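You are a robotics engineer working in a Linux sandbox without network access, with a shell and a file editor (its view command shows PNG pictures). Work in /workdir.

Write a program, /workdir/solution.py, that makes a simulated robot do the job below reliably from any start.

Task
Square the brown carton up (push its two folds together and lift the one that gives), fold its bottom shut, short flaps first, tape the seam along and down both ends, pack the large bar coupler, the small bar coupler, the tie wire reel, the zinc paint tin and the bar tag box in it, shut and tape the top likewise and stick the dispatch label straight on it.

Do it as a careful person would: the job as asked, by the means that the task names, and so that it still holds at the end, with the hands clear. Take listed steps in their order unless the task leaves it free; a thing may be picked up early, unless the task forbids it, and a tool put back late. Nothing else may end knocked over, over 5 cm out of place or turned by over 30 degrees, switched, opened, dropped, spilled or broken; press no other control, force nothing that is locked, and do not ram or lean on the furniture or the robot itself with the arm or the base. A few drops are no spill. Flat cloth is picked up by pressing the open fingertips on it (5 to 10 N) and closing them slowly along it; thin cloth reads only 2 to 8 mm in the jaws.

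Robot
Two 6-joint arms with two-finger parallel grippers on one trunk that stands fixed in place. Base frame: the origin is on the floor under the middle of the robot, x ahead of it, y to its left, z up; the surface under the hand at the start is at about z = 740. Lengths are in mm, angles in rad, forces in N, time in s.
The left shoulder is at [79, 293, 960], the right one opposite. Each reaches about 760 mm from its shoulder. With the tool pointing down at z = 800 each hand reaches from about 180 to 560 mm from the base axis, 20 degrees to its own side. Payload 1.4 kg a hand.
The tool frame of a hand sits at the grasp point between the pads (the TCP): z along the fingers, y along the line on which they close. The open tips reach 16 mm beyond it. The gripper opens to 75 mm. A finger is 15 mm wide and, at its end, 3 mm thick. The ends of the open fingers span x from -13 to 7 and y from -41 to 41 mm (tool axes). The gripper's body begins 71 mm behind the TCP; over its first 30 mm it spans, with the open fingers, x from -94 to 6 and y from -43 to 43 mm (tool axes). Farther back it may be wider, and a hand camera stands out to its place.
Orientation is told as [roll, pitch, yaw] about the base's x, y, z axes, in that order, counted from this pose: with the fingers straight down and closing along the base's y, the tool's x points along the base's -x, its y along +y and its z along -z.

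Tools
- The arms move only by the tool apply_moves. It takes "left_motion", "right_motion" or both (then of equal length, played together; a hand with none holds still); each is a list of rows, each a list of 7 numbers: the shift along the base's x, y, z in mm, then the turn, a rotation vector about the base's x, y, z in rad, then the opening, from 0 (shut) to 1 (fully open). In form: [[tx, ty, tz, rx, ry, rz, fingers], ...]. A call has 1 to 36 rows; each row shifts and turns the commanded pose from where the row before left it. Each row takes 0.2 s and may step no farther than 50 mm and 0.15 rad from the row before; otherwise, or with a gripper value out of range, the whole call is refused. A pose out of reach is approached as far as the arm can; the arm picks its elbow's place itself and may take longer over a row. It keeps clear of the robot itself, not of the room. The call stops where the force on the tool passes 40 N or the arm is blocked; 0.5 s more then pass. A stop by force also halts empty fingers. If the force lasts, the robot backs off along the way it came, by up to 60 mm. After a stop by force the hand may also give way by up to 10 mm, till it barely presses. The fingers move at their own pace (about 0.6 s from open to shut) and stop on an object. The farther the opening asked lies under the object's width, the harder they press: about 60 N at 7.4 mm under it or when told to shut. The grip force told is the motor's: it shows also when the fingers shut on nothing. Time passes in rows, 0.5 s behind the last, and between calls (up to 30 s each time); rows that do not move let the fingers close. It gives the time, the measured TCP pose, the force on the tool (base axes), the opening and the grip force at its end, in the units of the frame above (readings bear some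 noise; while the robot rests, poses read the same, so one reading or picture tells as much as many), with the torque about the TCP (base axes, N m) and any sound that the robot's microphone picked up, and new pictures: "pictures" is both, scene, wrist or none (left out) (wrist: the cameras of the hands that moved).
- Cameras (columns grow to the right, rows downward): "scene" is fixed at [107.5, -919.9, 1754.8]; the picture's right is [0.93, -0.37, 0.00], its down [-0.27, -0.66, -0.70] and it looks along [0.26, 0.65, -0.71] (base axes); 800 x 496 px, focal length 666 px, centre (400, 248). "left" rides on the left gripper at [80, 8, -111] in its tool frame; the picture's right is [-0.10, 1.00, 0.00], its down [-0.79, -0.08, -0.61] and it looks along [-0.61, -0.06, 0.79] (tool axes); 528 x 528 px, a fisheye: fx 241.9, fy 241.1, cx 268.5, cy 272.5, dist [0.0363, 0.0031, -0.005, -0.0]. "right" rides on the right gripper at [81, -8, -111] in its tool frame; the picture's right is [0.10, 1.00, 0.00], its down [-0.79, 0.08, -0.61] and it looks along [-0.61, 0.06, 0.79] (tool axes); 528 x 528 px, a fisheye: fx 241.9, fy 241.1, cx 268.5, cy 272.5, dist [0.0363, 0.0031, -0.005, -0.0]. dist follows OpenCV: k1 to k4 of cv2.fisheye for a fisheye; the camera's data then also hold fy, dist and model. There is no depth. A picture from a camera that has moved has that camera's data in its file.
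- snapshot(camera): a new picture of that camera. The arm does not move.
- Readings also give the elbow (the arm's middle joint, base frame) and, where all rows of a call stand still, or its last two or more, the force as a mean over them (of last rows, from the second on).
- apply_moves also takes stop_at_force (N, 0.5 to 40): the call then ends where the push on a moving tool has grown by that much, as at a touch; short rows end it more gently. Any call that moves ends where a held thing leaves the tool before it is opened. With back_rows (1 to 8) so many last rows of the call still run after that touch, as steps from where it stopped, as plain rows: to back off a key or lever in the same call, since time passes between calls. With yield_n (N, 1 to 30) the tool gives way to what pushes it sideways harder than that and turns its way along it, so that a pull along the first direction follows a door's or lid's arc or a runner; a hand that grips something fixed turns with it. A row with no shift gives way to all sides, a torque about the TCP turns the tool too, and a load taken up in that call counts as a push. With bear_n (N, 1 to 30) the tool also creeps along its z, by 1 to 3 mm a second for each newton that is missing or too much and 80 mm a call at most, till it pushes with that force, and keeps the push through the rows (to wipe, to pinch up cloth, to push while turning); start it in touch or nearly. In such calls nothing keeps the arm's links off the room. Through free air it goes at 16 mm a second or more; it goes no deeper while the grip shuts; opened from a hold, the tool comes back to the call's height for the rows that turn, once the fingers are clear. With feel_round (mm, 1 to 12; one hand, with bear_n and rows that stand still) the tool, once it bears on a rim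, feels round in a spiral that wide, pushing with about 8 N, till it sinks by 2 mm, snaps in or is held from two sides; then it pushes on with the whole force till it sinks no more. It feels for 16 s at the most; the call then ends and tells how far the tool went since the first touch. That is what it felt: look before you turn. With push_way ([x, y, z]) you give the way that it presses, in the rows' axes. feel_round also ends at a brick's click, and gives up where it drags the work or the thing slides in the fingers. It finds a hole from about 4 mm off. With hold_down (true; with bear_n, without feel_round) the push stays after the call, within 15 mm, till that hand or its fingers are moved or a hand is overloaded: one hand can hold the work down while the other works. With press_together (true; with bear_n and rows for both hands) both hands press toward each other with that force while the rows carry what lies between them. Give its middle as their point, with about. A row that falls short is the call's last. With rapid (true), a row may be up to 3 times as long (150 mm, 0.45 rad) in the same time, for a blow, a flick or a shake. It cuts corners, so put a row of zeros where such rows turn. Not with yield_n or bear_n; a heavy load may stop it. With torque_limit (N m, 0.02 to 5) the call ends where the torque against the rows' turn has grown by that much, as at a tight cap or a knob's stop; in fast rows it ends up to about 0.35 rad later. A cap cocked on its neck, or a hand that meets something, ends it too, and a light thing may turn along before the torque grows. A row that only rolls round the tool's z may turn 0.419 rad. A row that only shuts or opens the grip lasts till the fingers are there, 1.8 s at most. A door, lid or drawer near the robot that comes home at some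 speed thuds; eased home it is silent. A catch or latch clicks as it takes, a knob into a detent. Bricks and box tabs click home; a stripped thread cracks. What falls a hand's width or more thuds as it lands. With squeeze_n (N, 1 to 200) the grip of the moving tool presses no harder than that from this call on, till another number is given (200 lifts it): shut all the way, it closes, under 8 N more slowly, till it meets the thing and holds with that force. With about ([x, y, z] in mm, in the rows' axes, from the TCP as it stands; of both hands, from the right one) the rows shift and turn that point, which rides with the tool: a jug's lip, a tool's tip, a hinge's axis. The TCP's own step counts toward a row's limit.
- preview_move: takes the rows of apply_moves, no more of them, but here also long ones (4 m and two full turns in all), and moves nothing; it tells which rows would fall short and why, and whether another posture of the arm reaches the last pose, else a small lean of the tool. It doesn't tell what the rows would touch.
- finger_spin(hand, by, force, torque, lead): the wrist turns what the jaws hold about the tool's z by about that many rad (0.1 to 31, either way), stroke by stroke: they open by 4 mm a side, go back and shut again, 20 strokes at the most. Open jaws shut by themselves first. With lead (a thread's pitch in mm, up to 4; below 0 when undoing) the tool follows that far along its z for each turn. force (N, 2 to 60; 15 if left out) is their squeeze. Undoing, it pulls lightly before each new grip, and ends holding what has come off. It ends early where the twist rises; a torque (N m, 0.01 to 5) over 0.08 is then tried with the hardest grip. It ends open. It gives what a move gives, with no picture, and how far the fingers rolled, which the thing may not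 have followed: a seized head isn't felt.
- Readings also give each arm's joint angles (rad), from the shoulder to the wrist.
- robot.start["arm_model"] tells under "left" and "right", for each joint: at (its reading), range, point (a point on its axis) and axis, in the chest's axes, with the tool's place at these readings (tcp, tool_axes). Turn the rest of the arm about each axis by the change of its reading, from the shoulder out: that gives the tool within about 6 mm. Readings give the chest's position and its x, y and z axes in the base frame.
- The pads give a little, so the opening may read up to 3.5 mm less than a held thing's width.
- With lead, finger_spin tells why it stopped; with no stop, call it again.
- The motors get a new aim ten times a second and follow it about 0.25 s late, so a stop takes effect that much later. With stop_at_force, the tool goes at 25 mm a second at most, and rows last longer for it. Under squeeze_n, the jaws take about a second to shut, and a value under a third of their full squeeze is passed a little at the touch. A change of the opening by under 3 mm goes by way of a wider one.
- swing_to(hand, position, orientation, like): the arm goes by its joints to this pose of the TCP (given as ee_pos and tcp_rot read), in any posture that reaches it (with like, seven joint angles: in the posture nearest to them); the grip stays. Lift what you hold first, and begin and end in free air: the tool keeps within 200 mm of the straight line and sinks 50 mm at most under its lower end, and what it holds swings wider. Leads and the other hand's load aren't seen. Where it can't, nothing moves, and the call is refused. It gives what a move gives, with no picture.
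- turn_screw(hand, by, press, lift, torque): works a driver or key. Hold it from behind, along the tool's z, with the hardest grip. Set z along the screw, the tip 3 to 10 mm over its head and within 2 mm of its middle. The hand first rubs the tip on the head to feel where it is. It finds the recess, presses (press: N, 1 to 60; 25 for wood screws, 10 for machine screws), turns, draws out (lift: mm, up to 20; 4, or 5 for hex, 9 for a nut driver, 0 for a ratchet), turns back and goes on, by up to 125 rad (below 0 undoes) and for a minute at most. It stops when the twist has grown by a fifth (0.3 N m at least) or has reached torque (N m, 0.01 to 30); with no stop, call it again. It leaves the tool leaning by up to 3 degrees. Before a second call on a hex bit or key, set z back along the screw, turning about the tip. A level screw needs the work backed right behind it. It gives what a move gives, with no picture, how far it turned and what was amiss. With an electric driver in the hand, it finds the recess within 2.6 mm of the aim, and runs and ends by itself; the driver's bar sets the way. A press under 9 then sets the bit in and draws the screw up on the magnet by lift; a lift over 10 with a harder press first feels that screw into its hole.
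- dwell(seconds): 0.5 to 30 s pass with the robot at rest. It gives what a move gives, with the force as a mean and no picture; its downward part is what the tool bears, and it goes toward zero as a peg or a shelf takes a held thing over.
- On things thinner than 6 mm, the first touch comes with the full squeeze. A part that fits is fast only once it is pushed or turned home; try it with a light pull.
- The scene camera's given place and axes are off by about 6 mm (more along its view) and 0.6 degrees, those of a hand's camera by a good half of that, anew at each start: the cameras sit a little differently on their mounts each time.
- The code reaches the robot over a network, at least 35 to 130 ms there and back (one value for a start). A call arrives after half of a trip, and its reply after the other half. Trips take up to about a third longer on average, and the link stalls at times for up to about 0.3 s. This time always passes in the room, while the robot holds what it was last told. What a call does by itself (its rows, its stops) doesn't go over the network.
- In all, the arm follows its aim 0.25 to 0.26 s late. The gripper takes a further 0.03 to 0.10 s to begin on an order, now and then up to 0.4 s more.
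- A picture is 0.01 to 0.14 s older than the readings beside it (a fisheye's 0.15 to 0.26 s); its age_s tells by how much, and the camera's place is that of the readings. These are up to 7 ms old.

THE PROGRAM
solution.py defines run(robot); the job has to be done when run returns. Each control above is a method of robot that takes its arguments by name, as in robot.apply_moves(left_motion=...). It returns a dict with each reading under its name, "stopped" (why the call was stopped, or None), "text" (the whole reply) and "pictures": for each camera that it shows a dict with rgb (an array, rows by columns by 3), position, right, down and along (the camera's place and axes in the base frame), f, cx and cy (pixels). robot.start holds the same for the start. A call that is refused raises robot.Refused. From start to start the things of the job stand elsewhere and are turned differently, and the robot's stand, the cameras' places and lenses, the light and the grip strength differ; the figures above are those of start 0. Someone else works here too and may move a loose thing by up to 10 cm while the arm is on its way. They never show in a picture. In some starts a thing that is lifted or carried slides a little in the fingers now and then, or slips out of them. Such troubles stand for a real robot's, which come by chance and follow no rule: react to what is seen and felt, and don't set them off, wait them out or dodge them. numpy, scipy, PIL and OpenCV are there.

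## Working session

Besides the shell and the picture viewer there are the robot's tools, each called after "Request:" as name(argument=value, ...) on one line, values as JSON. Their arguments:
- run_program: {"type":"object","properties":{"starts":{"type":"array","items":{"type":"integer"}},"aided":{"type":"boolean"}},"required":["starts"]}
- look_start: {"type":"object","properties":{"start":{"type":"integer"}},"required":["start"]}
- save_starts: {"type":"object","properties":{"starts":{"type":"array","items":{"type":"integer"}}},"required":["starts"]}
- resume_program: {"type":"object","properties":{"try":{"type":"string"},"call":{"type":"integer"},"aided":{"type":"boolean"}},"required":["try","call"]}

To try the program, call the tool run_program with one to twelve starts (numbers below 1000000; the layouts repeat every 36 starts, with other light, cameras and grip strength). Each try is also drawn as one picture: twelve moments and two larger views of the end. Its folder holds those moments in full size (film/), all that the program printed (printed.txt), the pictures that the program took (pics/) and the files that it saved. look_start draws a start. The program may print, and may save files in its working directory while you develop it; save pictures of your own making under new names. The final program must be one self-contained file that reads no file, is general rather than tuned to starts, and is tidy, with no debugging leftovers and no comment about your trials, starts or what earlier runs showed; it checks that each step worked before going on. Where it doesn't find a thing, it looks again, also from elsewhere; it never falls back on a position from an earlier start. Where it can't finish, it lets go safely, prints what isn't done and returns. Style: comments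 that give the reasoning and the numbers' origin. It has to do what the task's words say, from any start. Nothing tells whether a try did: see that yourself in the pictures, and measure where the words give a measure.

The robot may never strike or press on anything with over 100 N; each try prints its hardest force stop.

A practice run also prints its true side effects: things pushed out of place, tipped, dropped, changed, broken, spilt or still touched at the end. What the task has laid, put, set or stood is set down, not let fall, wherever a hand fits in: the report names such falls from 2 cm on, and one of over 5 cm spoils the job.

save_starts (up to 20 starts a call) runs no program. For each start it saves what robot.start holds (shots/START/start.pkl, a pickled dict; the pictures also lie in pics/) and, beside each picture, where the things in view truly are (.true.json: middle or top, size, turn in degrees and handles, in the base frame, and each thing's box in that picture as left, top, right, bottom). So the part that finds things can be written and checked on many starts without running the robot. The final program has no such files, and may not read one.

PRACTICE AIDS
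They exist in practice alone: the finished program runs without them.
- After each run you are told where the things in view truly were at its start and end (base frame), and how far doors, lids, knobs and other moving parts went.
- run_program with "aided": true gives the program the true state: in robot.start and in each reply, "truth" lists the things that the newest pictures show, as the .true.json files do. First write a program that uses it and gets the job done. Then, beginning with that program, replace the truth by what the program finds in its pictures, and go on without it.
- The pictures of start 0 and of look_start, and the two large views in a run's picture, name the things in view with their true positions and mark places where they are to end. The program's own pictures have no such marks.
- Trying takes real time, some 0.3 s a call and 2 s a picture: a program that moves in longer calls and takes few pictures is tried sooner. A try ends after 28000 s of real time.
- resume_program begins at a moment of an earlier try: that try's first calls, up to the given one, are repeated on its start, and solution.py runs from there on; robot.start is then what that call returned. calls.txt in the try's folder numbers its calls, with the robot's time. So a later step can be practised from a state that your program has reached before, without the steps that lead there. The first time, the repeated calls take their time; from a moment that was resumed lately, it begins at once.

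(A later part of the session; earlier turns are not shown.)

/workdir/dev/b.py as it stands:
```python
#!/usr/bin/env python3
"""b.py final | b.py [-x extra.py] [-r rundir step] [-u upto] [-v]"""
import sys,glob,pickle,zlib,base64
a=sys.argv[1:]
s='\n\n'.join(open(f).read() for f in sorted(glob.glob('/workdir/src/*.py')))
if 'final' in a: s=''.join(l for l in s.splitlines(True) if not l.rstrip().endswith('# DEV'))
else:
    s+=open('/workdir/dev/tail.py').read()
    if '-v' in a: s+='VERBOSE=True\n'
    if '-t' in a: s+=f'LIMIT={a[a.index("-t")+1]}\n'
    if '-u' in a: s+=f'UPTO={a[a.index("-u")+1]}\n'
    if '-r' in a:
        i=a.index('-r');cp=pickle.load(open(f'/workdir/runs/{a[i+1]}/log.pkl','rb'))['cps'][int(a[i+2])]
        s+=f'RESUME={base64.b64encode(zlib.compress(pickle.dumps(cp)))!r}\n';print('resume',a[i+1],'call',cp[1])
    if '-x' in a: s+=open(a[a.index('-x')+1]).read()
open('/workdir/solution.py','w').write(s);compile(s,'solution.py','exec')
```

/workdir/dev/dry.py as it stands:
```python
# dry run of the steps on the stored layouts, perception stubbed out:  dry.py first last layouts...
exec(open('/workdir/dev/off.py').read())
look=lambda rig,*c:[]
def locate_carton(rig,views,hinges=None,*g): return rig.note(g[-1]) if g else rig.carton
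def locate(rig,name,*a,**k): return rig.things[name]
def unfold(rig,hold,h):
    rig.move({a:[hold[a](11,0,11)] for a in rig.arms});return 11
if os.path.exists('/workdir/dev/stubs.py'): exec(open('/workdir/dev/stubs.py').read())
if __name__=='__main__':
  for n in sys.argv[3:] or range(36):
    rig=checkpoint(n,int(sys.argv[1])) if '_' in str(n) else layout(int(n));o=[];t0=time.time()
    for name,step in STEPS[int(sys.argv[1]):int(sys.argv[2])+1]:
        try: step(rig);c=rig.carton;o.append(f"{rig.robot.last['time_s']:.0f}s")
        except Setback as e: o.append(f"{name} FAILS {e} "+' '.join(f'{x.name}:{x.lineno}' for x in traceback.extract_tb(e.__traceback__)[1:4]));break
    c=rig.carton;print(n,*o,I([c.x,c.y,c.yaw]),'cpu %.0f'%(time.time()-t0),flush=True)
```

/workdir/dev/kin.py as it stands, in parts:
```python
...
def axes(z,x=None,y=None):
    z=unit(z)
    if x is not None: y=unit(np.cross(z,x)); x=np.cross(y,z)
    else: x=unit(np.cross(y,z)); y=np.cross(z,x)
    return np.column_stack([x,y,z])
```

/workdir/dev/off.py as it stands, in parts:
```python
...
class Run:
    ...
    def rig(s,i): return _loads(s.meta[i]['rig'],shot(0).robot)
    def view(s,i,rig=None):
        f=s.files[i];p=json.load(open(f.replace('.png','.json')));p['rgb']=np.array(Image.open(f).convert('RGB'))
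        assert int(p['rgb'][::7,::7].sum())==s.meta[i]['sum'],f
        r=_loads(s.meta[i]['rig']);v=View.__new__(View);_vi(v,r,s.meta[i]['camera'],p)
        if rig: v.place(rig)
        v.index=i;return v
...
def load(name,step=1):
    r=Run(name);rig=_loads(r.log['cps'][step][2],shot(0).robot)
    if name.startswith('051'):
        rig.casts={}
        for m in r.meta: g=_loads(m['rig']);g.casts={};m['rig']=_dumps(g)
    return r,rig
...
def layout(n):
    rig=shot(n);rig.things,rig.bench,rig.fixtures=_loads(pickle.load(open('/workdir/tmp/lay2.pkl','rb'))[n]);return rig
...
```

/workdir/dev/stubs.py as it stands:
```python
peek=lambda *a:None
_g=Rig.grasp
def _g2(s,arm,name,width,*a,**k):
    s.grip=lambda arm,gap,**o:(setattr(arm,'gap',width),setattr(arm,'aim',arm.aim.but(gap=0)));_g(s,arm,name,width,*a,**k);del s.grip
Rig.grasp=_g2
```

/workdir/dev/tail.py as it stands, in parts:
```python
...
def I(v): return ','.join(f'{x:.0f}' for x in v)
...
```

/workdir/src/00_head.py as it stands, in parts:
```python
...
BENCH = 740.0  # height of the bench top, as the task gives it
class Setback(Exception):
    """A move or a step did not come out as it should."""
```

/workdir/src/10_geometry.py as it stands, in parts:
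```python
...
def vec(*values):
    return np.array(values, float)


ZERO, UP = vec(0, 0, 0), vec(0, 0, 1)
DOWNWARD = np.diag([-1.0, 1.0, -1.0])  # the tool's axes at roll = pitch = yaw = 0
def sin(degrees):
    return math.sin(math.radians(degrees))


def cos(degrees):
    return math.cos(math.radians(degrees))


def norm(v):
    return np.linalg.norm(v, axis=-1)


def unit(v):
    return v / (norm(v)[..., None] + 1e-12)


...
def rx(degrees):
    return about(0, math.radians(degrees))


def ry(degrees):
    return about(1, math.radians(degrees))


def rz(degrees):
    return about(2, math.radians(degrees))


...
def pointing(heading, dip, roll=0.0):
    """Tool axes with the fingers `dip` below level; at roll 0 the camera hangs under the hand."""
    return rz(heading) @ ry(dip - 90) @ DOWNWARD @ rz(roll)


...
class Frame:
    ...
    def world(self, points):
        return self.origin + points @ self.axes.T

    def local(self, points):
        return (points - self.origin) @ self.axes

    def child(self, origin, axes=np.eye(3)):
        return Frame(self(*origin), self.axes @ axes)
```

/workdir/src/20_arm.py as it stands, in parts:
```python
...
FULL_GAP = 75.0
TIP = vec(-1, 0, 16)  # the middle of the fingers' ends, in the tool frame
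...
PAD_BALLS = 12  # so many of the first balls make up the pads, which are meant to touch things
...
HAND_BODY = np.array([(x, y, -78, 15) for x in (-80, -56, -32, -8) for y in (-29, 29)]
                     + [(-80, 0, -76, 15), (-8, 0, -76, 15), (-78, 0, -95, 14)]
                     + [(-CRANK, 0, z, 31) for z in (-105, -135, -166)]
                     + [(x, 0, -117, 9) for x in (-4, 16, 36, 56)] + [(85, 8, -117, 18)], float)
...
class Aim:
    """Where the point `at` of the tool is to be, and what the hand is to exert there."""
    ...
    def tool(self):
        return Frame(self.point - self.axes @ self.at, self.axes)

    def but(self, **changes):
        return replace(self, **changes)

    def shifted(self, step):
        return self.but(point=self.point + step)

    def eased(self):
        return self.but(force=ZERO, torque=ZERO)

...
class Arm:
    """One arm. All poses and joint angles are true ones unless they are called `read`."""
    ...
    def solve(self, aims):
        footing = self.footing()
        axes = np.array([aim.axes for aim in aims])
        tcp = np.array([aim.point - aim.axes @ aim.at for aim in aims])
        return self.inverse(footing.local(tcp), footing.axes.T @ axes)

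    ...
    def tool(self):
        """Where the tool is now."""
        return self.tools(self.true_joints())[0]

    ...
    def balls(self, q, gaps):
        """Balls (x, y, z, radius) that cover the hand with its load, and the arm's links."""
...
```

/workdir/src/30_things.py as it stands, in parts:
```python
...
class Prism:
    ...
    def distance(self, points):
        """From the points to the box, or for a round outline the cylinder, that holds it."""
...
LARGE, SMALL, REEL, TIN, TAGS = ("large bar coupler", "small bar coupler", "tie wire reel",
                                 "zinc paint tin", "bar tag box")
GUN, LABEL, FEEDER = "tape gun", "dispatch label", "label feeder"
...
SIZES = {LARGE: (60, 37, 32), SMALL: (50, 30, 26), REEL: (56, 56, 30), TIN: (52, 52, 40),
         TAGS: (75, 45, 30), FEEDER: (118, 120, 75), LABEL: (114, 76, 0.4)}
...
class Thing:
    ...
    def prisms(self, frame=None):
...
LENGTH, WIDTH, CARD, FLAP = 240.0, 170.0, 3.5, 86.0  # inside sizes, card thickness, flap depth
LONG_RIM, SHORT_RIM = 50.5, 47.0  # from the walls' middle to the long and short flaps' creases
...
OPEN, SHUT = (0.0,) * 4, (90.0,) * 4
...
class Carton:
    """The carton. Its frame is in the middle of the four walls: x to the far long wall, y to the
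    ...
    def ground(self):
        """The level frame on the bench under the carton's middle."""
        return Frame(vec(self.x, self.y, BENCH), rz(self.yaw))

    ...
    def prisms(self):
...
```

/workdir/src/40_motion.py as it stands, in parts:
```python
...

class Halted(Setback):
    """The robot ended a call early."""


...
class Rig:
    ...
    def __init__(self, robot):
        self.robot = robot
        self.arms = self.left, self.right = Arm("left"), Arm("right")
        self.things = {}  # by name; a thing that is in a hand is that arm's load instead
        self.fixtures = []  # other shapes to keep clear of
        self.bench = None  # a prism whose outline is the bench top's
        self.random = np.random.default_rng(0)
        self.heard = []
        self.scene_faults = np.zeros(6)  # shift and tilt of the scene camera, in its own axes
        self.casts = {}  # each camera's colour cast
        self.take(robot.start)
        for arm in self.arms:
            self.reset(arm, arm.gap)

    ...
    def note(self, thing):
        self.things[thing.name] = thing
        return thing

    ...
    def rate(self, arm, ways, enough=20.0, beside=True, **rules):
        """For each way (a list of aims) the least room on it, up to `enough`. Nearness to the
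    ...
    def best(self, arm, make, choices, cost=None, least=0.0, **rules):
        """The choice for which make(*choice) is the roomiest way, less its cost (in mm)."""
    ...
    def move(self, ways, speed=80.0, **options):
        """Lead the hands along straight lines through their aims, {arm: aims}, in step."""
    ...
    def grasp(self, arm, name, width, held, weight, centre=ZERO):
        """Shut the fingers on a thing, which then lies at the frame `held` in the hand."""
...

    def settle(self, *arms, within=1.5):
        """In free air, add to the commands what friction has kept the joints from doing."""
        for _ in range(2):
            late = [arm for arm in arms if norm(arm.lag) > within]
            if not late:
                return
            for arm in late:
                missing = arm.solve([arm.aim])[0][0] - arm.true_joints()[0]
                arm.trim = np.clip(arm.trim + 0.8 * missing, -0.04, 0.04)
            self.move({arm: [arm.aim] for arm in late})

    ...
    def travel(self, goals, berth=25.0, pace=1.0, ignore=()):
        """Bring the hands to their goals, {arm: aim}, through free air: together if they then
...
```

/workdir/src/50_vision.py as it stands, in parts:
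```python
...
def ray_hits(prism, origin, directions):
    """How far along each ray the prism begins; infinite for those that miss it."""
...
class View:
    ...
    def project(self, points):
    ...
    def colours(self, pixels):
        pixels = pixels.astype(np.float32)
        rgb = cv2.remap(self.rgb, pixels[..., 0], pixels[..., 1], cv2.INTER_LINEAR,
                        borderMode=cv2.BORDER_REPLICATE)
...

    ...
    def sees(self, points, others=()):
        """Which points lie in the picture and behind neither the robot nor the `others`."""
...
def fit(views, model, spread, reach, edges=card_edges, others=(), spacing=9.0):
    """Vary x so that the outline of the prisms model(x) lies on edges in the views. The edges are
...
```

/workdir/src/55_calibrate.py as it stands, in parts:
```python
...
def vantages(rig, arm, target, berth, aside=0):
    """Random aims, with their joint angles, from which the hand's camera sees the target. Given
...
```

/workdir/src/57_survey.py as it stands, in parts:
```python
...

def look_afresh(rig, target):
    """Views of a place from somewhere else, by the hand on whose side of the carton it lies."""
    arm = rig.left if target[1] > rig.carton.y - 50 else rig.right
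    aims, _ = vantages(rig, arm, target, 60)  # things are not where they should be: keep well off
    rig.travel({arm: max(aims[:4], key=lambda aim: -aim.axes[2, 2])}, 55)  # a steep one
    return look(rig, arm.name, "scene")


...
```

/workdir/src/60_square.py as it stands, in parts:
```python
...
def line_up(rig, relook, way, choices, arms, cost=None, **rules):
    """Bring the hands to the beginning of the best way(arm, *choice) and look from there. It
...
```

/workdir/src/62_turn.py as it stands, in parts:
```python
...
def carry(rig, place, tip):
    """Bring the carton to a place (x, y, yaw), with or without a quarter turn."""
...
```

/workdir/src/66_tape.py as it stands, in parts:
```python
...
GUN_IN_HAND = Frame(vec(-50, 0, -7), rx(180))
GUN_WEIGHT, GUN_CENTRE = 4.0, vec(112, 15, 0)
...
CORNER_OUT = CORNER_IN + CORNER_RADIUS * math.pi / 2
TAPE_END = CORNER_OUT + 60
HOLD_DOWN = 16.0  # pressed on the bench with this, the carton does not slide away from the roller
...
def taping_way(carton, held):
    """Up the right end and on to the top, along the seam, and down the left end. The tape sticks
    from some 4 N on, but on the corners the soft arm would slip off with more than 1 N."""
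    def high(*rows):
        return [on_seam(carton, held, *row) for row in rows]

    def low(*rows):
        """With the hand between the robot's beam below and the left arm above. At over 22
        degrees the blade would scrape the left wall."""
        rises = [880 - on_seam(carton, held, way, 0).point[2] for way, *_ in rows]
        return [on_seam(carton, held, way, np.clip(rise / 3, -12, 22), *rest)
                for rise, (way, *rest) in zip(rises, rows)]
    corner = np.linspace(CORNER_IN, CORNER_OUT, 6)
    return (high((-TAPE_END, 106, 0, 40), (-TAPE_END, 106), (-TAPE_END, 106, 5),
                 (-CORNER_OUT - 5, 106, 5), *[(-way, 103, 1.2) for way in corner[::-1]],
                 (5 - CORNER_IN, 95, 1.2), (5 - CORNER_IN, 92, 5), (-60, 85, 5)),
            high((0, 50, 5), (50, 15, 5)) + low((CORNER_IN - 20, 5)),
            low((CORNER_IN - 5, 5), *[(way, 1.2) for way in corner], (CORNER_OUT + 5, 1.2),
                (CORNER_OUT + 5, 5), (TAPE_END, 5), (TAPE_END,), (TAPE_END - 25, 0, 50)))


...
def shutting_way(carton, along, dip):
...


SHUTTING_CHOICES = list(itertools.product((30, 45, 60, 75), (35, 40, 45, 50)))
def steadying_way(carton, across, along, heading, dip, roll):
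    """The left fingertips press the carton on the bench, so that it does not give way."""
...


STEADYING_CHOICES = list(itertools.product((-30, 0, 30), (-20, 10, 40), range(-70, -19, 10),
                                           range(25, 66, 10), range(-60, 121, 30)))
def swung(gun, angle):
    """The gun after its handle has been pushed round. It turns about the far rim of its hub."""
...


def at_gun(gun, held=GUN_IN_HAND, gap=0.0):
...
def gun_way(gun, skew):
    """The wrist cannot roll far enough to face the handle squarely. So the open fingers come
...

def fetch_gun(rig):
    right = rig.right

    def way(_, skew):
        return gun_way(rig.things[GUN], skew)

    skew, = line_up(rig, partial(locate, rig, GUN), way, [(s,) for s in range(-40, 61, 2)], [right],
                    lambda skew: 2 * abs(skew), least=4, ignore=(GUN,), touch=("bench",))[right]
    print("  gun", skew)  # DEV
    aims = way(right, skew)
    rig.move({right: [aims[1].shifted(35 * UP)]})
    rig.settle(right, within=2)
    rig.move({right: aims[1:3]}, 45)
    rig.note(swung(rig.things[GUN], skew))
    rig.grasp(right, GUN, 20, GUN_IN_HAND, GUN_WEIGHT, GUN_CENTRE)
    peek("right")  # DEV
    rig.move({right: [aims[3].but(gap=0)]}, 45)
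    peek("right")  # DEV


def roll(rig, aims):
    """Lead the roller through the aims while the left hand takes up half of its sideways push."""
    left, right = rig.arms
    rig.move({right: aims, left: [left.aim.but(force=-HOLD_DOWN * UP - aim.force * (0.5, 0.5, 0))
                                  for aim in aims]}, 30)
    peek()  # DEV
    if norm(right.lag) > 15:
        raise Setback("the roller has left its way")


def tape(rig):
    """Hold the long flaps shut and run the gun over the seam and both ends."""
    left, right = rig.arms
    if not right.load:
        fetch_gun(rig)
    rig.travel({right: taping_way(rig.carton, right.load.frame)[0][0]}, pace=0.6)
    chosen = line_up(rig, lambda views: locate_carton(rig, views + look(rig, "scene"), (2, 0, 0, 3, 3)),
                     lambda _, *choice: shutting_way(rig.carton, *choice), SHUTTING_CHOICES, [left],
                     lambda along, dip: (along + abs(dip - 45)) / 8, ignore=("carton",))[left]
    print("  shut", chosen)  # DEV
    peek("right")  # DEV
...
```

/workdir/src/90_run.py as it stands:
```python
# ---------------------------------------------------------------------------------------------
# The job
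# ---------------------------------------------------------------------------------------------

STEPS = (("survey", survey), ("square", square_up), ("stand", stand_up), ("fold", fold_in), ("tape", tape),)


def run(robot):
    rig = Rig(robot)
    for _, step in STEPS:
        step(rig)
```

```bash
cd /workdir && python3 - <<'E'
s=open('src/66_tape.py').read()
s=s.replace("(TAPE_END, 5), (TAPE_END,), (TAPE_END - 25, 0, 50)))","""(TAPE_END, 5), (TAPE_END,), (TAPE_END - 15, 0, 35)),
            high((TAPE_END - 40, 30, 0, 70), (CORNER_OUT - 5, 45, 0, 85)))""")
s=s.replace('''    """Up the right end and on to the top, along the seam, and down the left end. The tape sticks
    from some 4 N on, but on the corners the soft arm would slip off with more than 1 N."""''','''    """Up the right end and on to the top, along the seam, down the left end, and away until the
    tape parts, 100 mm from where it sticks. It sticks from some 4 N on, but on the corners the
    soft arm would slip off with more than 1 N."""''')
s=s[:s.index('def fetch_gun(rig):')]+'''def fetch_gun(rig):
    right = rig.right

    def way(_, skew):
        return gun_way(rig.things[GUN], skew)

    skew, = line_up(rig, partial(locate, rig, GUN), way, SKEWS, [right], lambda skew: 2 * abs(skew),
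                    least=4, ignore=(GUN,), touch=("bench",))[right]
    print("  gun", skew)  # DEV
    rig.gun_home = rig.gun_home or rig.things[GUN]
    aims = way(right, skew)
    rig.move({right: [aims[1].shifted(35 * UP)]})
    rig.settle(right, within=2.5)
    rig.move({right: aims[1:3]}, 45)
    rig.note(swung(rig.things[GUN], skew))
    rig.grasp(right, GUN, 20, GUN_IN_HAND, GUN_WEIGHT, GUN_CENTRE)
    rig.move({right: [aims[3].but(gap=0)]}, 45)


def check_gun(rig):
    """See by its roll of tape how the gun lies in the hand: it may slide or tilt on the pads."""
    right, held = rig.right, rig.right.load.frame

    def slid(x):
        return Frame(vec(x[0], 0, x[1]), ry(x[2])).child(held.origin, held.axes)
    result = fit(look(rig, "right"),
                 lambda x: rig.gun_home.prisms(right.tool.child(slid(x).origin, slid(x).axes))[1:2],
                 (8, 4, 3), 14, spacing=6)
    print("  in hand", result.x, result.support)  # DEV
    if result.support < 0.5:
        raise Setback("the gun has turned in the fingers")
    right.load = replace(right.load, frame=slid(result.x))


def return_gun(rig):
    """Lay the gun down, and with the open fingers swing it back to how it was found."""
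    right = rig.right
    skew, = rig.best(right, partial(gun_way, rig.gun_home), SKEWS, lambda skew: 2 * abs(skew),
                     touch=("bench",))
    above, astride, grip, lifted = gun_way(rig.gun_home, skew)
    laid = at_gun(swung(rig.gun_home, skew), right.load.frame)
    rig.travel({right: lifted.but(gap=0)}, pace=0.6)
    rig.move({right: [laid.shifted(12 * UP), laid, laid.but(force=-3 * UP)]}, 35)
    rig.release(right, swung(rig.gun_home, skew), grip.gap)
    play = np.clip(skew, -10, 10) * rig.gun_home.frame.axes[:, 1]  # of the handle between the fingers
    rig.move({right: [grip, astride.shifted(play).but(gap=grip.gap), astride, above]}, 45)
    peek("right")  # DEV
    print("  gun back", rig.gun_home, locate(rig, GUN, look(rig, "right", "scene")))  # DEV
    rig.note(rig.gun_home)
    rig.gun_home = None


def roll(rig, aims):
    """Lead the roller through the aims while the left hand takes up half of its sideways push."""
    left, right = rig.arms
    rig.move({right: aims, left: [left.aim.but(force=-HOLD_DOWN * UP - aim.force * (0.5, 0.5, 0))
                                  for aim in aims]}, 30)
    if norm(right.lag) > 15:
        raise Setback("the roller has left its way")


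def check_tape(rig):
    """Look for tape, which is twice as warm in colour as card, on the seam and both ends."""
    frame, views = rig.carton.frame, look(rig, "scene")
    for where, normal, spots in (
            ("right end", -frame.axes[:, 1], [(0, -LENGTH / 2 - CARD, z) for z in (15, 25, 35)]),
            ("left end", frame.axes[:, 1], [(0, LENGTH / 2 + CARD, z) for z in (15, 25, 35)]),
            ("seam", UP, [(x, y, LONG_RIM + 2) for x in (-8, 8) for y in range(-105, 106, 15)])):
        spots = frame.world(np.array(spots))
        for _ in range(4):
            good = [view for view in views if view.sees(spots).all()
                    and (unit(view.frame.origin - spots) @ normal).min() > 0.3]
            if any((view.colours(view.project(spots)[None])[..., 0] > 0.76).all() for view in good):
                break
            views = look_afresh(rig, spots.mean(0), normal)
        else:
            raise Setback(f"there is no tape on the {where}")


def tape(rig):
    """Hold the long flaps shut and run the gun over the seam and both ends."""
    left, right = rig.arms
    if not right.load:
        fetch_gun(rig)
    rig.travel({right: taping_way(rig.carton, right.load.frame)[0][0]}, pace=0.6)
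    chosen = line_up(rig, lambda views: locate_carton(rig, views + look(rig, "scene"), (2, 0, 0, 3, 3)),
                     lambda _, *choice: shutting_way(rig.carton, *choice), SHUTTING_CHOICES, [left],
                     lambda along, dip: (along + abs(dip - 45)) / 8, ignore=("carton",))[left]
    print("  shut", chosen)  # DEV
    check_gun(rig)
    rig.move({left: shutting_way(rig.carton, *chosen)[:1]})
    rig.settle(left, within=2.5)
    rig.move({left: shutting_way(rig.carton, *chosen)}, 50)
    carton = rig.note(replace(rig.carton, upper=SHUT))
    first, middle, last, away = taping_way(carton, right.load.frame)
    steady = rig.best(left, partial(steadying_way, carton), STEADYING_CHOICES,
                      lambda across, along, *_: (abs(across) - along) / 8,
                      touch=("carton",), beside=[middle[-1], last[4], last[-3], last[-1]])
    print("  steady", steady)  # DEV
    for part in (first[:3], first[3:4], first[4:]):
        roll(rig, part)
    rig.move({left: [left.aim.eased(), left.aim.eased().shifted(60 * UP)]})
    rig.travel({left: PARKED["left"]})
    rig.move({right: middle}, 45)
    rig.travel({left: steadying_way(carton, *steady)[0]}, berth=12)
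    rig.move({left: steadying_way(carton, *steady)}, 50)
    for part in (last[:-3], last[-3:]):
        roll(rig, part)
    rig.move({left: steadying_way(carton, *steady)[::-1]})
    rig.travel({left: PARKED["left"]}, berth=12)
    rig.move({right: away}, 60)
    return_gun(rig)
    check_tape(rig)
'''
s=s.replace('''def fetch_gun(rig):''','''SKEWS = [(skew,) for skew in range(-40, 61, 2)]


def fetch_gun(rig):''')
open('src/66_tape.py','w').write(s)
s=open('src/40_motion.py').read()
s=s.replace('''

class Halted''','''PARKED = {name: Aim(vec(400, y, 1200), pointing(heading, 30))  # high up, out of the other's way
          for name, y, heading in (("left", 120, -30), ("right", -400, 10))}


class Halted''',1)
s=s.replace('''        self.heard = []
''','''        self.heard = []
        self.gun_home = None  # where the gun belongs, while it is in use
''')
s=s.replace('''    def settle(self''','''    def release(self, arm, thing, gap):
        """Open the fingers on a load that has been set down as `thing`."""
        self.grip(arm, gap)
        arm.load, arm.aim = None, arm.aim.eased()
        self.note(thing)

    def settle(self''')
open('src/40_motion.py','w').write(s)
s=open('src/57_survey.py').read()
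old=s[s.index('def look_afresh'):s.index('def locate(')]
s=s.replace(old,'''def look_afresh(rig, target, facing=UP):
    """Views of a place from somewhere else, by the hand on whose side of the carton it lies."""
    arm = rig.left if target[1] > rig.carton.y - 50 else rig.right
    aims, _ = vantages(rig, arm, target, 60)  # things may not be where they should: keep well off
    rays = unit(np.array([aim.tool(*HAND_BODY[-1, :3]) for aim in aims]) - target)
    hidden = np.any([ray_hits(prism, target + 30 * facing, rays) < 300
                     for prism in rig.carton.prisms()], 0)
    merits = rays @ facing - hidden + 0.3 * rig.random.random(len(aims))
    rig.travel({arm: aims[merits.argmax()]}, 55)
    return look(rig, arm.name, "scene")


''')
open('src/57_survey.py','w').write(s)
s=open('src/62_turn.py').read()
s+='''

def turn_over(rig):
    """Two quarter turns bring the taped bottom down."""
    for _ in range(2):
        if rig.carton.lying or rig.carton.upper == SHUT:
            carry(rig, (465, -140, 5) if rig.carton.lying else (440, -150, 5), True)
    if rig.carton.lying or rig.carton.lower != SHUT:
        raise Setback("the carton fell back")
'''
open('src/62_turn.py','w').write(s)
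s=open('src/90_run.py').read()
s=s.replace('("tape", tape),)','("tape", tape),\n         ("turn", turn_over),)')
open('src/90_run.py','w').write(s)
E
cat >> dev/stubs.py <<'E'
check_gun=check_tape=lambda rig:None
Arm.lag=property(lambda s:ZERO)
E
python3 dev/dry.py 1 5 2; grep -n "def changed" -A5 src/30_things.py
```

```text
  carry dict_values([(70, 70, 15, -60), (70, 60, 15, -180)])
  short dict_values([(100, 30, 82), (65, 30, 15)])
  long far (0,)
  long near (0,)
  gun 12
  grasp tape gun 20.0 of 20
  shut (30, 40)
  steady (-30, 40, -40, 65, -60)
  gun back Thing(name='tape gun', x=np.float64(369.72632171702645), y=np.float64(-599.0302443932574), yaw=np.float64(9.66876086387461), foot=740.0) Thing(name='tape gun', x=np.float64(382.86437688308047), y=np.float64(-625.7426011125069), yaw=np.float64(21.66876086387461), foot=740.0)
  carry dict_values([(80, 80, 15, -120), (70, 70, 25, -180)])
  carry dict_values([(80, 70, 15, -90), (70, 70, 25, -180)])
2 24s 40s 93s 184s 212s 465,-140,5 cpu 10
124:    def changed(self, by):
125-        """The carton with x, y, yaw, corner and the four upper flaps changed by so much."""
126-        return replace(self, x=self.x + by[0], y=self.y + by[1], yaw=self.yaw + by[2],
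127-                       corner=max(self.corner + by[3], 1), upper=tuple(self.upper + by[4:]))
128-
129-    def folded(self, **angles):
```

```bash
cd /workdir && sed -i 's/rig.carton.upper == SHUT/min(rig.carton.upper) > 45/; s/rig.carton.lower != SHUT/min(rig.carton.lower) < 45/' src/62_turn.py && python3 dev/b.py -v -r 058_start2 4
```

```text
resume 058_start2 call 103
```

Request:
resume_program(try="058_start2", call=103, aided=true)

```text
start 2: the program ran to its end; ended at 247 s after 29 calls; force stops 0; side effects: wk gun is still touched; picture: runs/066_start2/film.png
truly, at the start (base frame, mm): brown carton middle [410.0, -145.0, 742.0], turned -90.0 degrees; large bar coupler middle [311.0, 214.0, 756.0], turned -173.0 degrees; brown carton inside top [365.0, -145.0, 828.0], turned -90.0 degrees; small bar coupler middle [423.0, 61.0, 753.0], turned 125.0 degrees; tie wire reel middle [285.0, 31.0, 755.0], turned -175.0 degrees; zinc paint tin middle [405.0, 250.0, 760.0], turned 73.0 degrees; bar tag box middle [418.0, 147.0, 755.0], turned -172.0 degrees; dispatch label middle [555.0, 70.0, 815.0], turned -90.0 degrees; brown carton left bottom flap middle [320.0, -110.0, 749.0], turned to 0.0 degrees (shut 90.0, open 0.0); brown carton front bottom flap middle [316.0, -145.0, 742.0], turned to 0.0 degrees (shut 90.0, open 0.0); brown carton left wall middle [410.0, -110.0, 749.0], turned to 2.0 degrees (shut 90.0, open 0.0); brown carton left top flap middle [500.0, -110.0, 749.0], turned to 0.0 degrees (shut 90.0, open 0.0); brown carton back bottom flap middle [316.0, -315.0, 752.0], turned to 0.0 degrees (shut 90.0, open 0.0); brown carton front top flap middle [504.0, -145.0, 742.0], turned to 0.0 degrees (shut 90.0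, open 0.0); brown carton back wall middle [410.0, -315.0, 752.0], turned to 178.0 degrees (shut 90.0, open 0.0); brown carton back top flap middle [504.0, -315.0, 752.0], turned to 0.0 degrees (shut 90.0, open 0.0)
truly, at the end (base frame, mm): brown carton middle [330.0, -153.0, 876.0], turned -89.0 degrees; brown carton inside top [416.0, -151.0, 921.0], turned -89.0 degrees; small bar coupler middle [423.0, 61.0, 753.0], turned 125.0 degrees; tie wire reel middle [285.0, 31.0, 755.0], turned -175.0 degrees; bar tag box middle [418.0, 147.0, 755.0], turned -172.0 degrees; dispatch label middle [555.0, 70.0, 815.0], turned -90.0 degrees; red tape gun middle [416.0, 146.0, 1030.0], turned -89.0 degrees; brown carton left wall middle [414.0, -32.0, 876.0], turned to 87.7 degrees (shut 90.0, open 0.0); brown carton left bottom flap middle [413.0, -75.0, 923.0], turned to 90.2 degrees (shut 90.0, open 0.0); label feeder middle [581.0, 70.0, 777.0], turned -90.0 degrees; brown carton left top flap middle [414.0, -32.0, 787.0], turned to 0.0 degrees (shut 90.0, open 0.0); brown carton front bottom flap middle [373.0, -152.0, 927.0], turned to 90.3 degrees (shut 90.0, open 0.0); brown carton back bottom flap middle [460.0, -156.0, 927.0], turned to 90.2 degrees (shut 90.0, open 0.0); brown carton back wall middle [503.0, -155.0, 876.0], turned to 92.3 degrees (shut 90.0, open 0.0); brown carton front top flap middle [331.0, -153.0, 783.0], turned to 1.1 degrees (shut 90.0, open 0.0); brown carton right bottom flap middle [420.0, -233.0, 923.0], turned to 90.4 degrees (shut 90.0, open 0.0)
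truly, parts that move: brown carton left bottom flap turns from 90 (shut) to 0 (open) degrees: 0 at the start, 0 to 90.2 on the way, 90.2 at the end; brown carton front bottom flap turns from 90 (shut) to 0 (open) degrees: 0 at the start, 0 to 90.3 on the way, 90.3 at the end; brown carton left wall turns from 90 (shut) to 0 (open) degrees: 2 at the start, 2 to 87.7 on the way, 87.7 at the end; brown carton left top flap turns from 90 (shut) to 0 (open) degrees: 0 at the start, 0 to 0 on the way, 0 at the end; brown carton back bottom flap turns from 90 (shut) to 0 (open) degrees: 0 at the start, 0 to 90.3 on the way, 90.2 at the end; brown carton front top flap turns from 90 (shut) to 0 (open) degrees: 0 at the start, 0 to 1.2 on the way, 1.1 at the end; brown carton back wall turns from 90 (shut) to 0 (open) degrees: 178 at the start, 92.3 to 178 on the way, 92.3 at the end; brown carton back top flap turns from 90 (shut) to 0 (open) degrees: 0 at the start, 0 to 0.8 on the way, 0.5 at the end
```

```bash
cd /workdir && dev/o | sed -n '/in hand/,$p' | cut -c1-140
```

```text
  in hand [ 0.1 -1.4  0.6] 0.813953488372093
 115 tape l at 416,-122,1022 lag -1,1,-1 -0,0,0 F 2,-1,0 gap 75.0
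 116 tape l at 411,-120,931 lag -6,3,-3 1,1,0 F 0,-0,18 gap 37.8
  steady (0, 40, -40, 65, -60)
 117 roll r at 417,-286,864 lag -2,2,1 0,-0,-0 F -0,-6,-3 gap 21.8
 117 roll l at 412,-127,932 lag -5,-4,-2 -0,1,-0 F 1,-1,15 gap 37.8
   ** 118  {'heard': 'rip, rip'}
 118 roll r at 417,-286,918 lag -2,2,0 0,0,-0 F 0,-5,-5 gap 21.8
 118 roll l at 412,-127,932 lag -5,-4,-2 -0,1,-0 F 0,1,16 gap 37.8
   ** 119  {'heard': 'rip, rip'}
 119 roll r at 419,-209,944 lag 1,3,3 1,-1,0 F -0,-2,-1 gap 21.8
 119 roll l at 413,-124,931 lag -4,-2,-3 -0,1,-0 F 0,1,16 gap 37.8
   ** 120  {'heard': 'rip'}
 120 tape l at 415,-124,992 lag -2,-1,-2 -0,0,0 F -1,1,-0 gap 37.8
   ** 122  {'heard': 'rip, rip, rip, rip'}
 122 tape r at 415,-53,940 lag -1,3,-1 1,-0,1 F 0,-1,-0 gap 21.8
 124 tape l at 411,-112,928 lag -6,1,-4 1,1,0 F 3,-1,16 gap 0.0
   ** 125  {'heard': 'rip, rip'}
 125 roll r at 414,-21,917 lag -2,-3,-1 0,-0,-1 F 1,4,-4 gap 21.8
 125 roll l at 414,-109,928 lag -3,3,-4 0,1,1 F 1,-2,15 gap 0.0
   ** 126  {'heard': 'rip'}
 126 roll r at 412,17,879 lag -3,-1,1 0,-0,0 F -1,-2,-4 gap 21.8
 126 roll l at 412,-111,928 lag -5,2,-4 0,1,0 F 1,-0,14 gap 0.0
 127 tape l at 415,-113,964 lag -1,0,2 -0,0,0 F -3,2,-2 gap 0.0
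   ** 129  {'right hand out of reach, approached as far as the arm can': 'row 8 (row 8: the arm would meet the other arm; short by 12.0 mm a
SETBACK right hand out of reach, approached as far as the arm can: row 8 (row 8: the arm would meet the other arm; short by 12.0 mm and 0.03
 129  l at 401,122,1201 lag 0,0,0 0,0,0 F 0,0,0 gap 0.0
 129  r at 437,186,1041 lag 0,0,0 0,0,0 F 1,1,-4 gap 21.8
      truth [330.0, -153.0, 876.0] -89.0 90 bbf=90 fbf=90 lbf=90 rbf=90 btf=0 ftf=1 ltf=0 rtf=-0? bw=92 lw=88 rw=88?
08:19
```

```bash
cd /workdir && cat > tmp/t.py <<'E'
exec(open('/workdir/dev/off.py').read())
r=Run('061_start2');rig=r.rig(11);L,R=rig.arms;c=rig.carton
first,middle,last,away=taping_way(c,R.load.frame)
for p,h,d in [((400,120,1200),-30,30),((380,250,1250),-20,20),((380,330,1250),-10,15),((350,330,1300),-10,10),((380,380,1200),-10,25)]:
    a=Aim(vec(*p),pointing(h,d));print(p,[rig.rate(L,[[a]],enough=200,beside=[x]).round()[0] for x in middle+away],L.solve([a]))
E
python3 tmp/t.py
```

```text
(400, 120, 1200) [np.float64(41.0), np.float64(41.0), np.float64(41.0), np.float64(18.0), np.float64(-53.0)] (array([[ 0.5, -0.2,  1.4,  0.9,  1.5, -0. ]]), array([0.6]))
(380, 250, 1250) [np.float64(44.0), np.float64(44.0), np.float64(44.0), np.float64(44.0), np.float64(44.0)] (array([[-0. , -0.4,  1.4,  0.9,  1.2, -0.1]]), array([0.6]))
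(380, 330, 1250) [np.float64(46.0), np.float64(46.0), np.float64(46.0), np.float64(46.0), np.float64(46.0)] (array([[-0.4, -0.5,  1.6,  0.8,  1.1, -0.2]]), array([0.7]))
(350, 330, 1300) [np.float64(42.0), np.float64(42.0), np.float64(42.0), np.float64(42.0), np.float64(42.0)] (array([[-0.5, -0.5,  1.4,  0.9,  0.9, -0.1]]), array([0.7]))
(380, 380, 1200) [np.float64(46.0), np.float64(46.0), np.float64(46.0), np.float64(46.0), np.float64(46.0)] (array([[-0.5, -0.3,  1.5,  0.9,  0.9, -0.4]]), array([0.6]))
```

```bash
cd /workdir && python3 - <<'E'
s=open('src/40_motion.py').read()
old=s[s.index('PARKED = '):s.index('\n\nclass Halted')]
s=s.replace(old,'''PARKED = {name: Aim(vec(390, 290 * side, 1240), pointing(-15 * side, 25))  # out of all ways
          for name, side in (("left", 1), ("right", -1))}
''')
open('src/40_motion.py','w').write(s)
E
python3 dev/b.py -v -r 058_start2 4
```

```text
resume 058_start2 call 103
```

Request:
resume_program(try="058_start2", call=103, aided=true)

```text
start 2: the program ran to its end; ended at 322 s after 66 calls; force stops 0; side effects: none; picture: runs/067_start2/film.png
truly, at the start (base frame, mm): brown carton middle [410.0, -145.0, 742.0], turned -90.0 degrees; large bar coupler middle [311.0, 214.0, 756.0], turned -173.0 degrees; brown carton inside top [365.0, -145.0, 828.0], turned -90.0 degrees; small bar coupler middle [423.0, 61.0, 753.0], turned 125.0 degrees; tie wire reel middle [285.0, 31.0, 755.0], turned -175.0 degrees; zinc paint tin middle [405.0, 250.0, 760.0], turned 73.0 degrees; bar tag box middle [418.0, 147.0, 755.0], turned -172.0 degrees; dispatch label middle [555.0, 70.0, 815.0], turned -90.0 degrees; brown carton left bottom flap middle [320.0, -110.0, 749.0], turned to 0.0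 degrees (shut 90.0, open 0.0); brown carton front bottom flap middle [316.0, -145.0, 742.0], turned to 0.0 degrees (shut 90.0, open 0.0); brown carton left wall middle [410.0, -110.0, 749.0], turned to 2.0 degrees (shut 90.0, open 0.0); brown carton left top flap middle [500.0, -110.0, 749.0], turned to 0.0 degrees (shut 90.0, open 0.0); brown carton back bottom flap middle [316.0, -315.0, 752.0], turned to 0.0 degrees (shut 90.0, open 0.0); brown carton front top flap middle [504.0, -145.0, 742.0], turned to 0.0 degrees (shut 90.0, open 0.0); brown carton back wall middle [410.0, -315.0, 752.0], turned to 178.0 degrees (shut 90.0, open 0.0); brown carton back top flap middle [504.0, -315.0, 752.0], turned to 0.0 degrees (shut 90.0, open 0.0)
truly, at the end (base frame, mm): brown carton middle [547.0, -127.0, 792.0], turned -84.0 degrees; large bar coupler middle [311.0, 214.0, 756.0], turned -173.0 degrees; brown carton inside top [461.0, -136.0, 748.0], turned -84.0 degrees; small bar coupler middle [423.0, 61.0, 753.0], turned 125.0 degrees; tie wire reel middle [285.0, 31.0, 755.0], turned -175.0 degrees; bar tag box middle [418.0, 147.0, 755.0], turned -172.0 degrees; dispatch label middle [555.0, 70.0, 815.0], turned -90.0 degrees; brown carton right top flap middle [474.0, -259.0, 882.0], turned to 1.4 degrees (shut 90.0, open 0.0); brown carton left top flap middle [448.0, -19.0, 882.0], turned to 1.5 degrees (shut 90.0, open 0.0); brown carton left wall middle [448.0, -18.0, 792.0], turned to 87.7 degrees (shut 90.0, open 0.0); brown carton right wall middle [474.0, -261.0, 792.0], turned to 87.7 degrees (shut 90.0, open 0.0); brown carton left bottom flap middle [454.0, -61.0, 746.0], turned to 90.0 degrees (shut 90.0, open 0.0); brown carton right bottom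 flap middle [468.0, -218.0, 746.0], turned to 90.0 degrees (shut 90.0, open 0.0); label feeder middle [581.0, 70.0, 777.0], turned -90.0 degrees; brown carton front top flap middle [546.0, -127.0, 886.0], turned to 1.0 degrees (shut 90.0, open 0.0); brown carton back top flap middle [376.0, -152.0, 886.0], turned to 0.7 degrees (shut 90.0, open 0.0)
truly, parts that move: brown carton left bottom flap turns from 90 (shut) to 0 (open) degrees: 0 at the start, 0 to 90.2 on the way, 90 at the end; brown carton front bottom flap turns from 90 (shut) to 0 (open) degrees: 0 at the start, 0 to 90.3 on the way, 90.2 at the end; brown carton left wall turns from 90 (shut) to 0 (open) degrees: 2 at the start, 2 to 87.7 on the way, 87.7 at the end; brown carton left top flap turns from 90 (shut) to 0 (open) degrees: 0 at the start, 0 to 4.7 on the way, 1.5 at the end; brown carton back bottom flap turns from 90 (shut) to 0 (open) degrees: 0 at the start, 0 to 90.3 on the way, 90.1 at the end; brown carton front top flap turns from 90 (shut) to 0 (open) degrees: 0 at the start, 0 to 1.3 on the way, 1 at the end; brown carton back wall turns from 90 (shut) to 0 (open) degrees: 178 at the start, 92.3 to 178 on the way, 92.3 at the end; brown carton back top flap turns from 90 (shut) to 0 (open) degrees: 0 at the start, 0 to 0.7 on the way, 0.7 at the end
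```

```bash
cd /workdir && dev/o | sed -n '/snap/,$p' | cut -c1-200
```

```text
   ** 130  {'heard': 'snap'}
 130 tape r at 417,65,948 lag 0,1,-3 -0,0,-0 F -0,0,-5 gap 21.8
 133 return_gun r at 478,-580,772 lag 1,-3,3 -1,-0,-0 F -2,2,-0 gap 21.8
 135 return_gun r at 462,-557,838 lag -3,1,-1 0,0,0 F -0,-0,-0 gap 74.9
      truth [329.0, -153.0, 876.0] -89.0 90 bbf=90? fbf=90? lbf=90? rbf=90 btf=1? ftf=1? ltf=0? rtf=-0 bw=92? lw=88? rw=88
  search tape gun 0.58 0.74 252 [-2.5  2.6  2.2]
  gun back Thing(name='tape gun', x=np.float64(365.0617299493965), y=np.float64(-606.1944431776093), yaw=np.float64(10.341176797974867), foot=740.0) Thing(name='tape gun', x=np.float64(373.49654689529
== 5 turn call 145 t 281.6 pics 12 cpu 7 wall 163
  match 0.92 0.86 283 [ 415.3 -151.9    1.2   89.5   90.    90.    90.    90. ] [-1.6 -2.  -0.1 -0. ]
  carry dict_values([(80, 80, 15, -120), (70, 60, 15, -180)])
 149 carry l at 350,4,861 lag -2,1,-1 0,0,-0 F 0,-1,-1 gap 0.0
 149 carry r at 358,-307,864 lag -1,1,1 -0,-0,0 F -0,2,1 gap 0.0
 150 carry l at 351,-28,865 lag -2,-1,3 -0,-0,-0 F 1,4,0 gap 0.0
 150 carry r at 358,-277,864 lag 0,2,2 0,0,0 F 0,-4,-1 gap 0.0
 151 carry l at 413,-27,948 lag -2,-0,1 -0,0,-1 F 0,3,-1 gap 0.0
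 151 carry r at 437,-274,949 lag 0,2,1 0,-0,0 F 1,-3,-1 gap 0.0
      truth [427.0, -150.0, 976.0] -82.0 170 bbf=90 fbf=90 lbf=90 rbf=90 btf=1? ftf=1 ltf=0 rtf=-0 bw=92? lw=88 rw=88
 153 carry l at 412,5,887 lag -0,2,-2 0,0,-0 F 0,-1,0 gap 0.0
 153 carry r at 439,-307,890 lag -0,-1,1 -0,-0,-0 F -1,1,0 gap 0.0
  match 0.91 0.35 515 [ 383.5 -160.     7.4   90.1   90.    90.    90.    90. ] [-3.6 -2.1  3.1  1.4]
  match 0.95 0.86 487 [ 429.8 -151.     7.    92.1    0.    -0.    -0.    -0. ] [-0.8  0.8  0.4 -0.4]
      truth [430.0, -149.0, 915.0] -83.0 180 bbf=90 fbf=90 lbf=90 rbf=90 btf=1 ftf=1 ltf=0 rtf=-0 bw=92 lw=88 rw=88
  match 0.94 0.82 268 [ 428.7 -151.8    6.7   92.1    0.    -0.    -0.    -0. ] [-1.8 -0.8  0.1 -0. ]
  carry dict_values([(80, 70, 15, -60), (70, 70, 25, -180)])
 161 carry l at 336,-5,827 lag -1,1,-2 0,0,-0 F 1,-0,0 gap 0.0
 161 carry r at 374,-316,828 lag 1,-1,1 -0,-1,0 F 0,0,0 gap 0.0
 162 carry l at 339,-38,833 lag -1,-3,3 -1,-0,-0 F 0,3,0 gap 0.0
 162 carry r at 368,-281,829 lag -2,4,2 0,1,0 F 1,-5,-1 gap 0.0
 163 carry l at 450,-19,913 lag -4,-4,3 -1,-1,-2 F -2,1,-2 gap 0.0
 163 carry r at 474,-260,910 lag -2,5,1 0,0,1 F -2,-1,-0 gap 0.0
      truth [547.0, -128.0, 833.0] -84.0 91 bbf=90 fbf=90 lbf=90 rbf=90 btf=1 ftf=1 ltf=5 rtf=4 bw=92 lw=88 rw=88
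 165 carry l at 451,17,864 lag -0,2,-2 -0,1,0 F 0,-1,-1 gap 0.0
 165 carry r at 479,-296,870 lag -0,-1,3 0,-0,-0 F -0,0,-1 gap 0.0
  match 0.89 0.41 497 [ 497.8 -126.1    6.7   92.4    0.    -0.    -0.     0. ] [-1.4  0.  -0.7  0.6]
  match 0.93 0.92 488 [ 459.  -137.3    5.3   92.3    0.    -0.     0.    -0. ] [-0.4 -0.3  0.1  0.8]
      truth [547.0, -127.0, 792.0] -84.0 90 bbf=90? fbf=90? lbf=90 rbf=90 btf=1 ftf=1 ltf=2 rtf=1 bw=92? lw=88 rw=88
== 6 END call 169 t 319.4 pics 26 cpu 15 wall 219
08:23
```

```bash
cd /workdir && grep "gun back" runs/067_start2/out.txt | sed 's/np.float64//g; s/\(\.[0-9]\)[0-9]*/\1/g'; cat > src/68_pack.py <<'E'
# ---------------------------------------------------------------------------------------------
# Packing
# ---------------------------------------------------------------------------------------------

FLOOR = BENCH + 2 * CARD


def grip_width(name, turn):
    return SIZES[name][0 if turn > 45 else 1]


def at_good(good, turn, pitch, lean=0.0, play=20.0):
    """The open fingers around a good, their tips 5 mm above its foot. At a `turn` of 0 they close
    across it, at 90 on its ends. `pitch` tilts the hand alone, `lean` the good with it."""
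    width, height = grip_width(good.name, turn), SIZES[good.name][2]
    return Aim(vec(good.x, good.y, good.foot + (height * cos(lean) + width * abs(sin(lean))) / 2),
               rz(good.yaw + turn) @ rx(lean) @ ry(pitch) @ DOWNWARD, min(width + play, FULL_GAP),
               at=vec(-2.5, 0, TIP[2] - (height / 2 - 5) / cos(pitch)))
E
cat > tmp/slots.py <<'E'
exec(open('/workdir/dev/off.py').read())
seed=int(sys.argv[1]);rng=np.random.default_rng(seed)
rig=layout(2);R=rig.right;c=Carton(465,-140,5,False,90,OPEN,SHUT);rig.things={'carton':c};rig.fixtures=[]
ORDER=(LARGE,SMALL,REEL,TIN,TAGS)
def good(n,p,t): w=c.ground(p[0],p[1],0);return Thing(n,w[0],w[1],c.yaw+p[2]-t,FLOOR)
def way(n,p,t):
    a=at_good(good(n,p,t),t,p[3],p[4],7);return [a,a.shifted(45*UP),a.shifted(110*UP)]
def pts(g):
    p=g.prisms()[0];o=p.outline;o=np.vstack([o+s*(np.roll(o,1,0)-o) for s in ((0,) if len(o)>8 else (0,.25,.5,.75))])
    return p.frame.world(np.vstack([np.c_[o,np.full(len(o),z)] for z in (-p.half,0,p.half)]))
walls=[p for p in c.prisms() if 'wall' in p.name]
class It:
    def __init__(s,n,p,t,own):
        s.n,s.p,s.t=n,p,t;g=good(n,p,t);s.prism=g.prisms()[0];s.pts=pts(g);a=way(n,p,t)[0]
        s.b=R.balls(R.solve([a])[0],a.gap)[0][0];l=c.frame.local(s.pts)
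        s.own=[own+3,(np.hypot(l[:,1]-121.75,l[:,2]-SHORT_RIM)-FLAP).min()-1,min(w.distance(s.pts).min() for w in walls),(s.b[PAD_BALLS:,2]-s.b[PAD_BALLS:,3]).min()-FLOOR]
def pair(a,b): return [min(a.prism.distance(b.pts).min(),b.prism.distance(a.pts).min()),(a.prism.distance(b.b[:,:3])-b.b[:,3]).min()+1]
def terms(S): return np.array([x for s in S for x in s.own]+[x for i,a in enumerate(S) for b in S[i+1:] for x in pair(a,b)])
def score(S): return -2*np.log(np.exp(-np.maximum(terms(S),-200)/2).sum())-0.02*sum(abs(s.p[4]) for s in S)-0.01*sum(abs(s.p[3]) for s in S)
def mk(n,P,t):
    P=np.array(P,float);P[:,4]=np.clip(P[:,4],-15,15);P[:,3]=np.clip(P[:,3],-36,36)
    o=rig.rate(R,[way(n,p,t) for p in P],ignore=('carton lower',),touch=('bench',),beside=False)
    return [It(n,p,t,x) for p,x in zip(P,o) if x>-60 or len(P)==1]
inits=[([(33,-55,90,22,0),(-32,-82,90,30,0),(-30,-30,90,10,0),(-30,28,90,-5,0),(33,18,90,0,0)],(90,90,0,0,0)),
([(36,-70,90,28,0),(-32,-82,90,30,0),(-30,-30,90,10,0),(-30,28,90,-5,0),(33,18,90,0,0)],(0,90,0,0,0)),
([(-36,-70,90,28,0),(32,-82,90,30,0),(30,-30,90,10,0),(30,28,90,-5,0),(-33,18,90,0,0)],(0,90,0,0,0)),
([(-30,-85,90,30,0),(36,-82,90,30,0),(30,-25,90,10,0),(-30,-35,90,10,0),(0,30,120,0,0)],(90,90,0,0,0)),
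([(-30,-85,90,30,0),(42,20,90,0,0),(32,-45,90,15,0),(-30,-35,90,10,0),(-20,30,120,0,0)],(90,0,0,0,0)),
([(-40,-65,90,25,0),(42,-80,90,30,0),(30,28,90,0,0),(32,-35,90,10,0),(-35,15,90,0,0)],(0,90,0,0,0))]
P,T=inits[seed]
S=[mk(n,[p],t)[0] for n,p,t in zip(ORDER,P,T)];best=score(S)
for w in np.geomspace(1,.12,45):
    for i in range(5):
        for x in mk(ORDER[i],S[i].p+rng.normal(0,w*vec(8,8,14,6,6),(30,5)),T[i]):
            N=S[:i]+[x]+S[i+1:];v=score(N)
            if v>best: S,best=N,v
print(seed,'score %.1f min %.1f'%(best,terms(S).min()))
for s in S: print('  ',s.n[:5],s.t,I(s.p),'|',I(s.own))
E
time (for p in "0 1" "2 3" "4 5"; do for s in $p; do timeout 180 python3 tmp/slots.py $s > tmp/s$s.txt & done; wait; done); cat tmp/s?.txt
```

```text
  gun back Thing(name='tape gun', x=(365.0), y=(-606.1), yaw=(10.3), foot=740.0) Thing(name='tape gun', x=(373.4), y=(-620.3), yaw=(18.1), foot=740.0)
0 score -1.5 min 1.9
   large 90 42,-80,102,6,-15 | 2,106,10,25
   small 90 -28,-96,88,-8,1 | 2,130,8,30
   tie w 0 -31,-44,61,12,-2 | 6,64,26,25
   zinc  0 -35,18,60,-1,6 | 6,7,24,30
   bar t 0 38,-9,112,-3,-8 | 5,20,12,29
1 score -0.7 min 2.4
   large 0 47,-78,120,28,-2 | 9,92,7,15
   small 90 -40,-78,71,12,5 | 2,107,17,24
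   tie w 0 -13,-35,88,13,-0 | 11,56,44,25
   zinc  0 -39,20,89,-1,14 | 5,5,20,28
   bar t 0 43,12,90,-0,-15 | 6,9,19,28
2 score -1.0 min 1.5
   large 0 -46,-75,65,28,0 | 6,89,10,15
   small 90 35,-89,93,16,-10 | 2,123,15,21
   tie w 0 28,-40,115,12,-0 | 9,60,29,25
   zinc  0 42,19,115,3,-15 | 7,6,17,26
   bar t 0 -28,11,90,0,2 | 6,9,35,31
3 score -2.1 min 2.0
   large 90 -36,-93,80,19,9 | 2,119,4,20
   small 90 46,-72,123,28,-0 | 7,98,10,15
   tie w 0 51,-10,136,26,-6 | 7,34,7,16
   zinc  0 -21,-47,90,16,-1 | 6,65,38,23
   bar t 0 -16,20,90,-2,0 | 13,2,46,31
4 score -1.2 min 2.0
   large 90 -27,-97,89,11,5 | 2,127,5,25
   small 0 37,21,109,-0,-8 | 9,13,26,30
   tie w 0 48,-56,126,19,-8 | 7,75,9,20
   zinc  0 -31,-48,63,14,-4 | 7,66,28,23
   bar t 0 -24,19,90,-2,1 | 9,3,39,31
5 score -0.6 min 2.4
   large 0 -48,-77,69,12,7 | 2,91,8,24
   small 90 47,-75,113,29,-9 | 6,103,9,13
   tie w 0 39,23,117,-2,-15 | 8,7,18,27
   zinc  0 18,-35,86,12,-12 | 11,54,41,23
   bar t 0 -38,9,89,1,13 | 8,10,24,28
real	0m57.612s
user	1m48.268s
sys	0m1.429s
```

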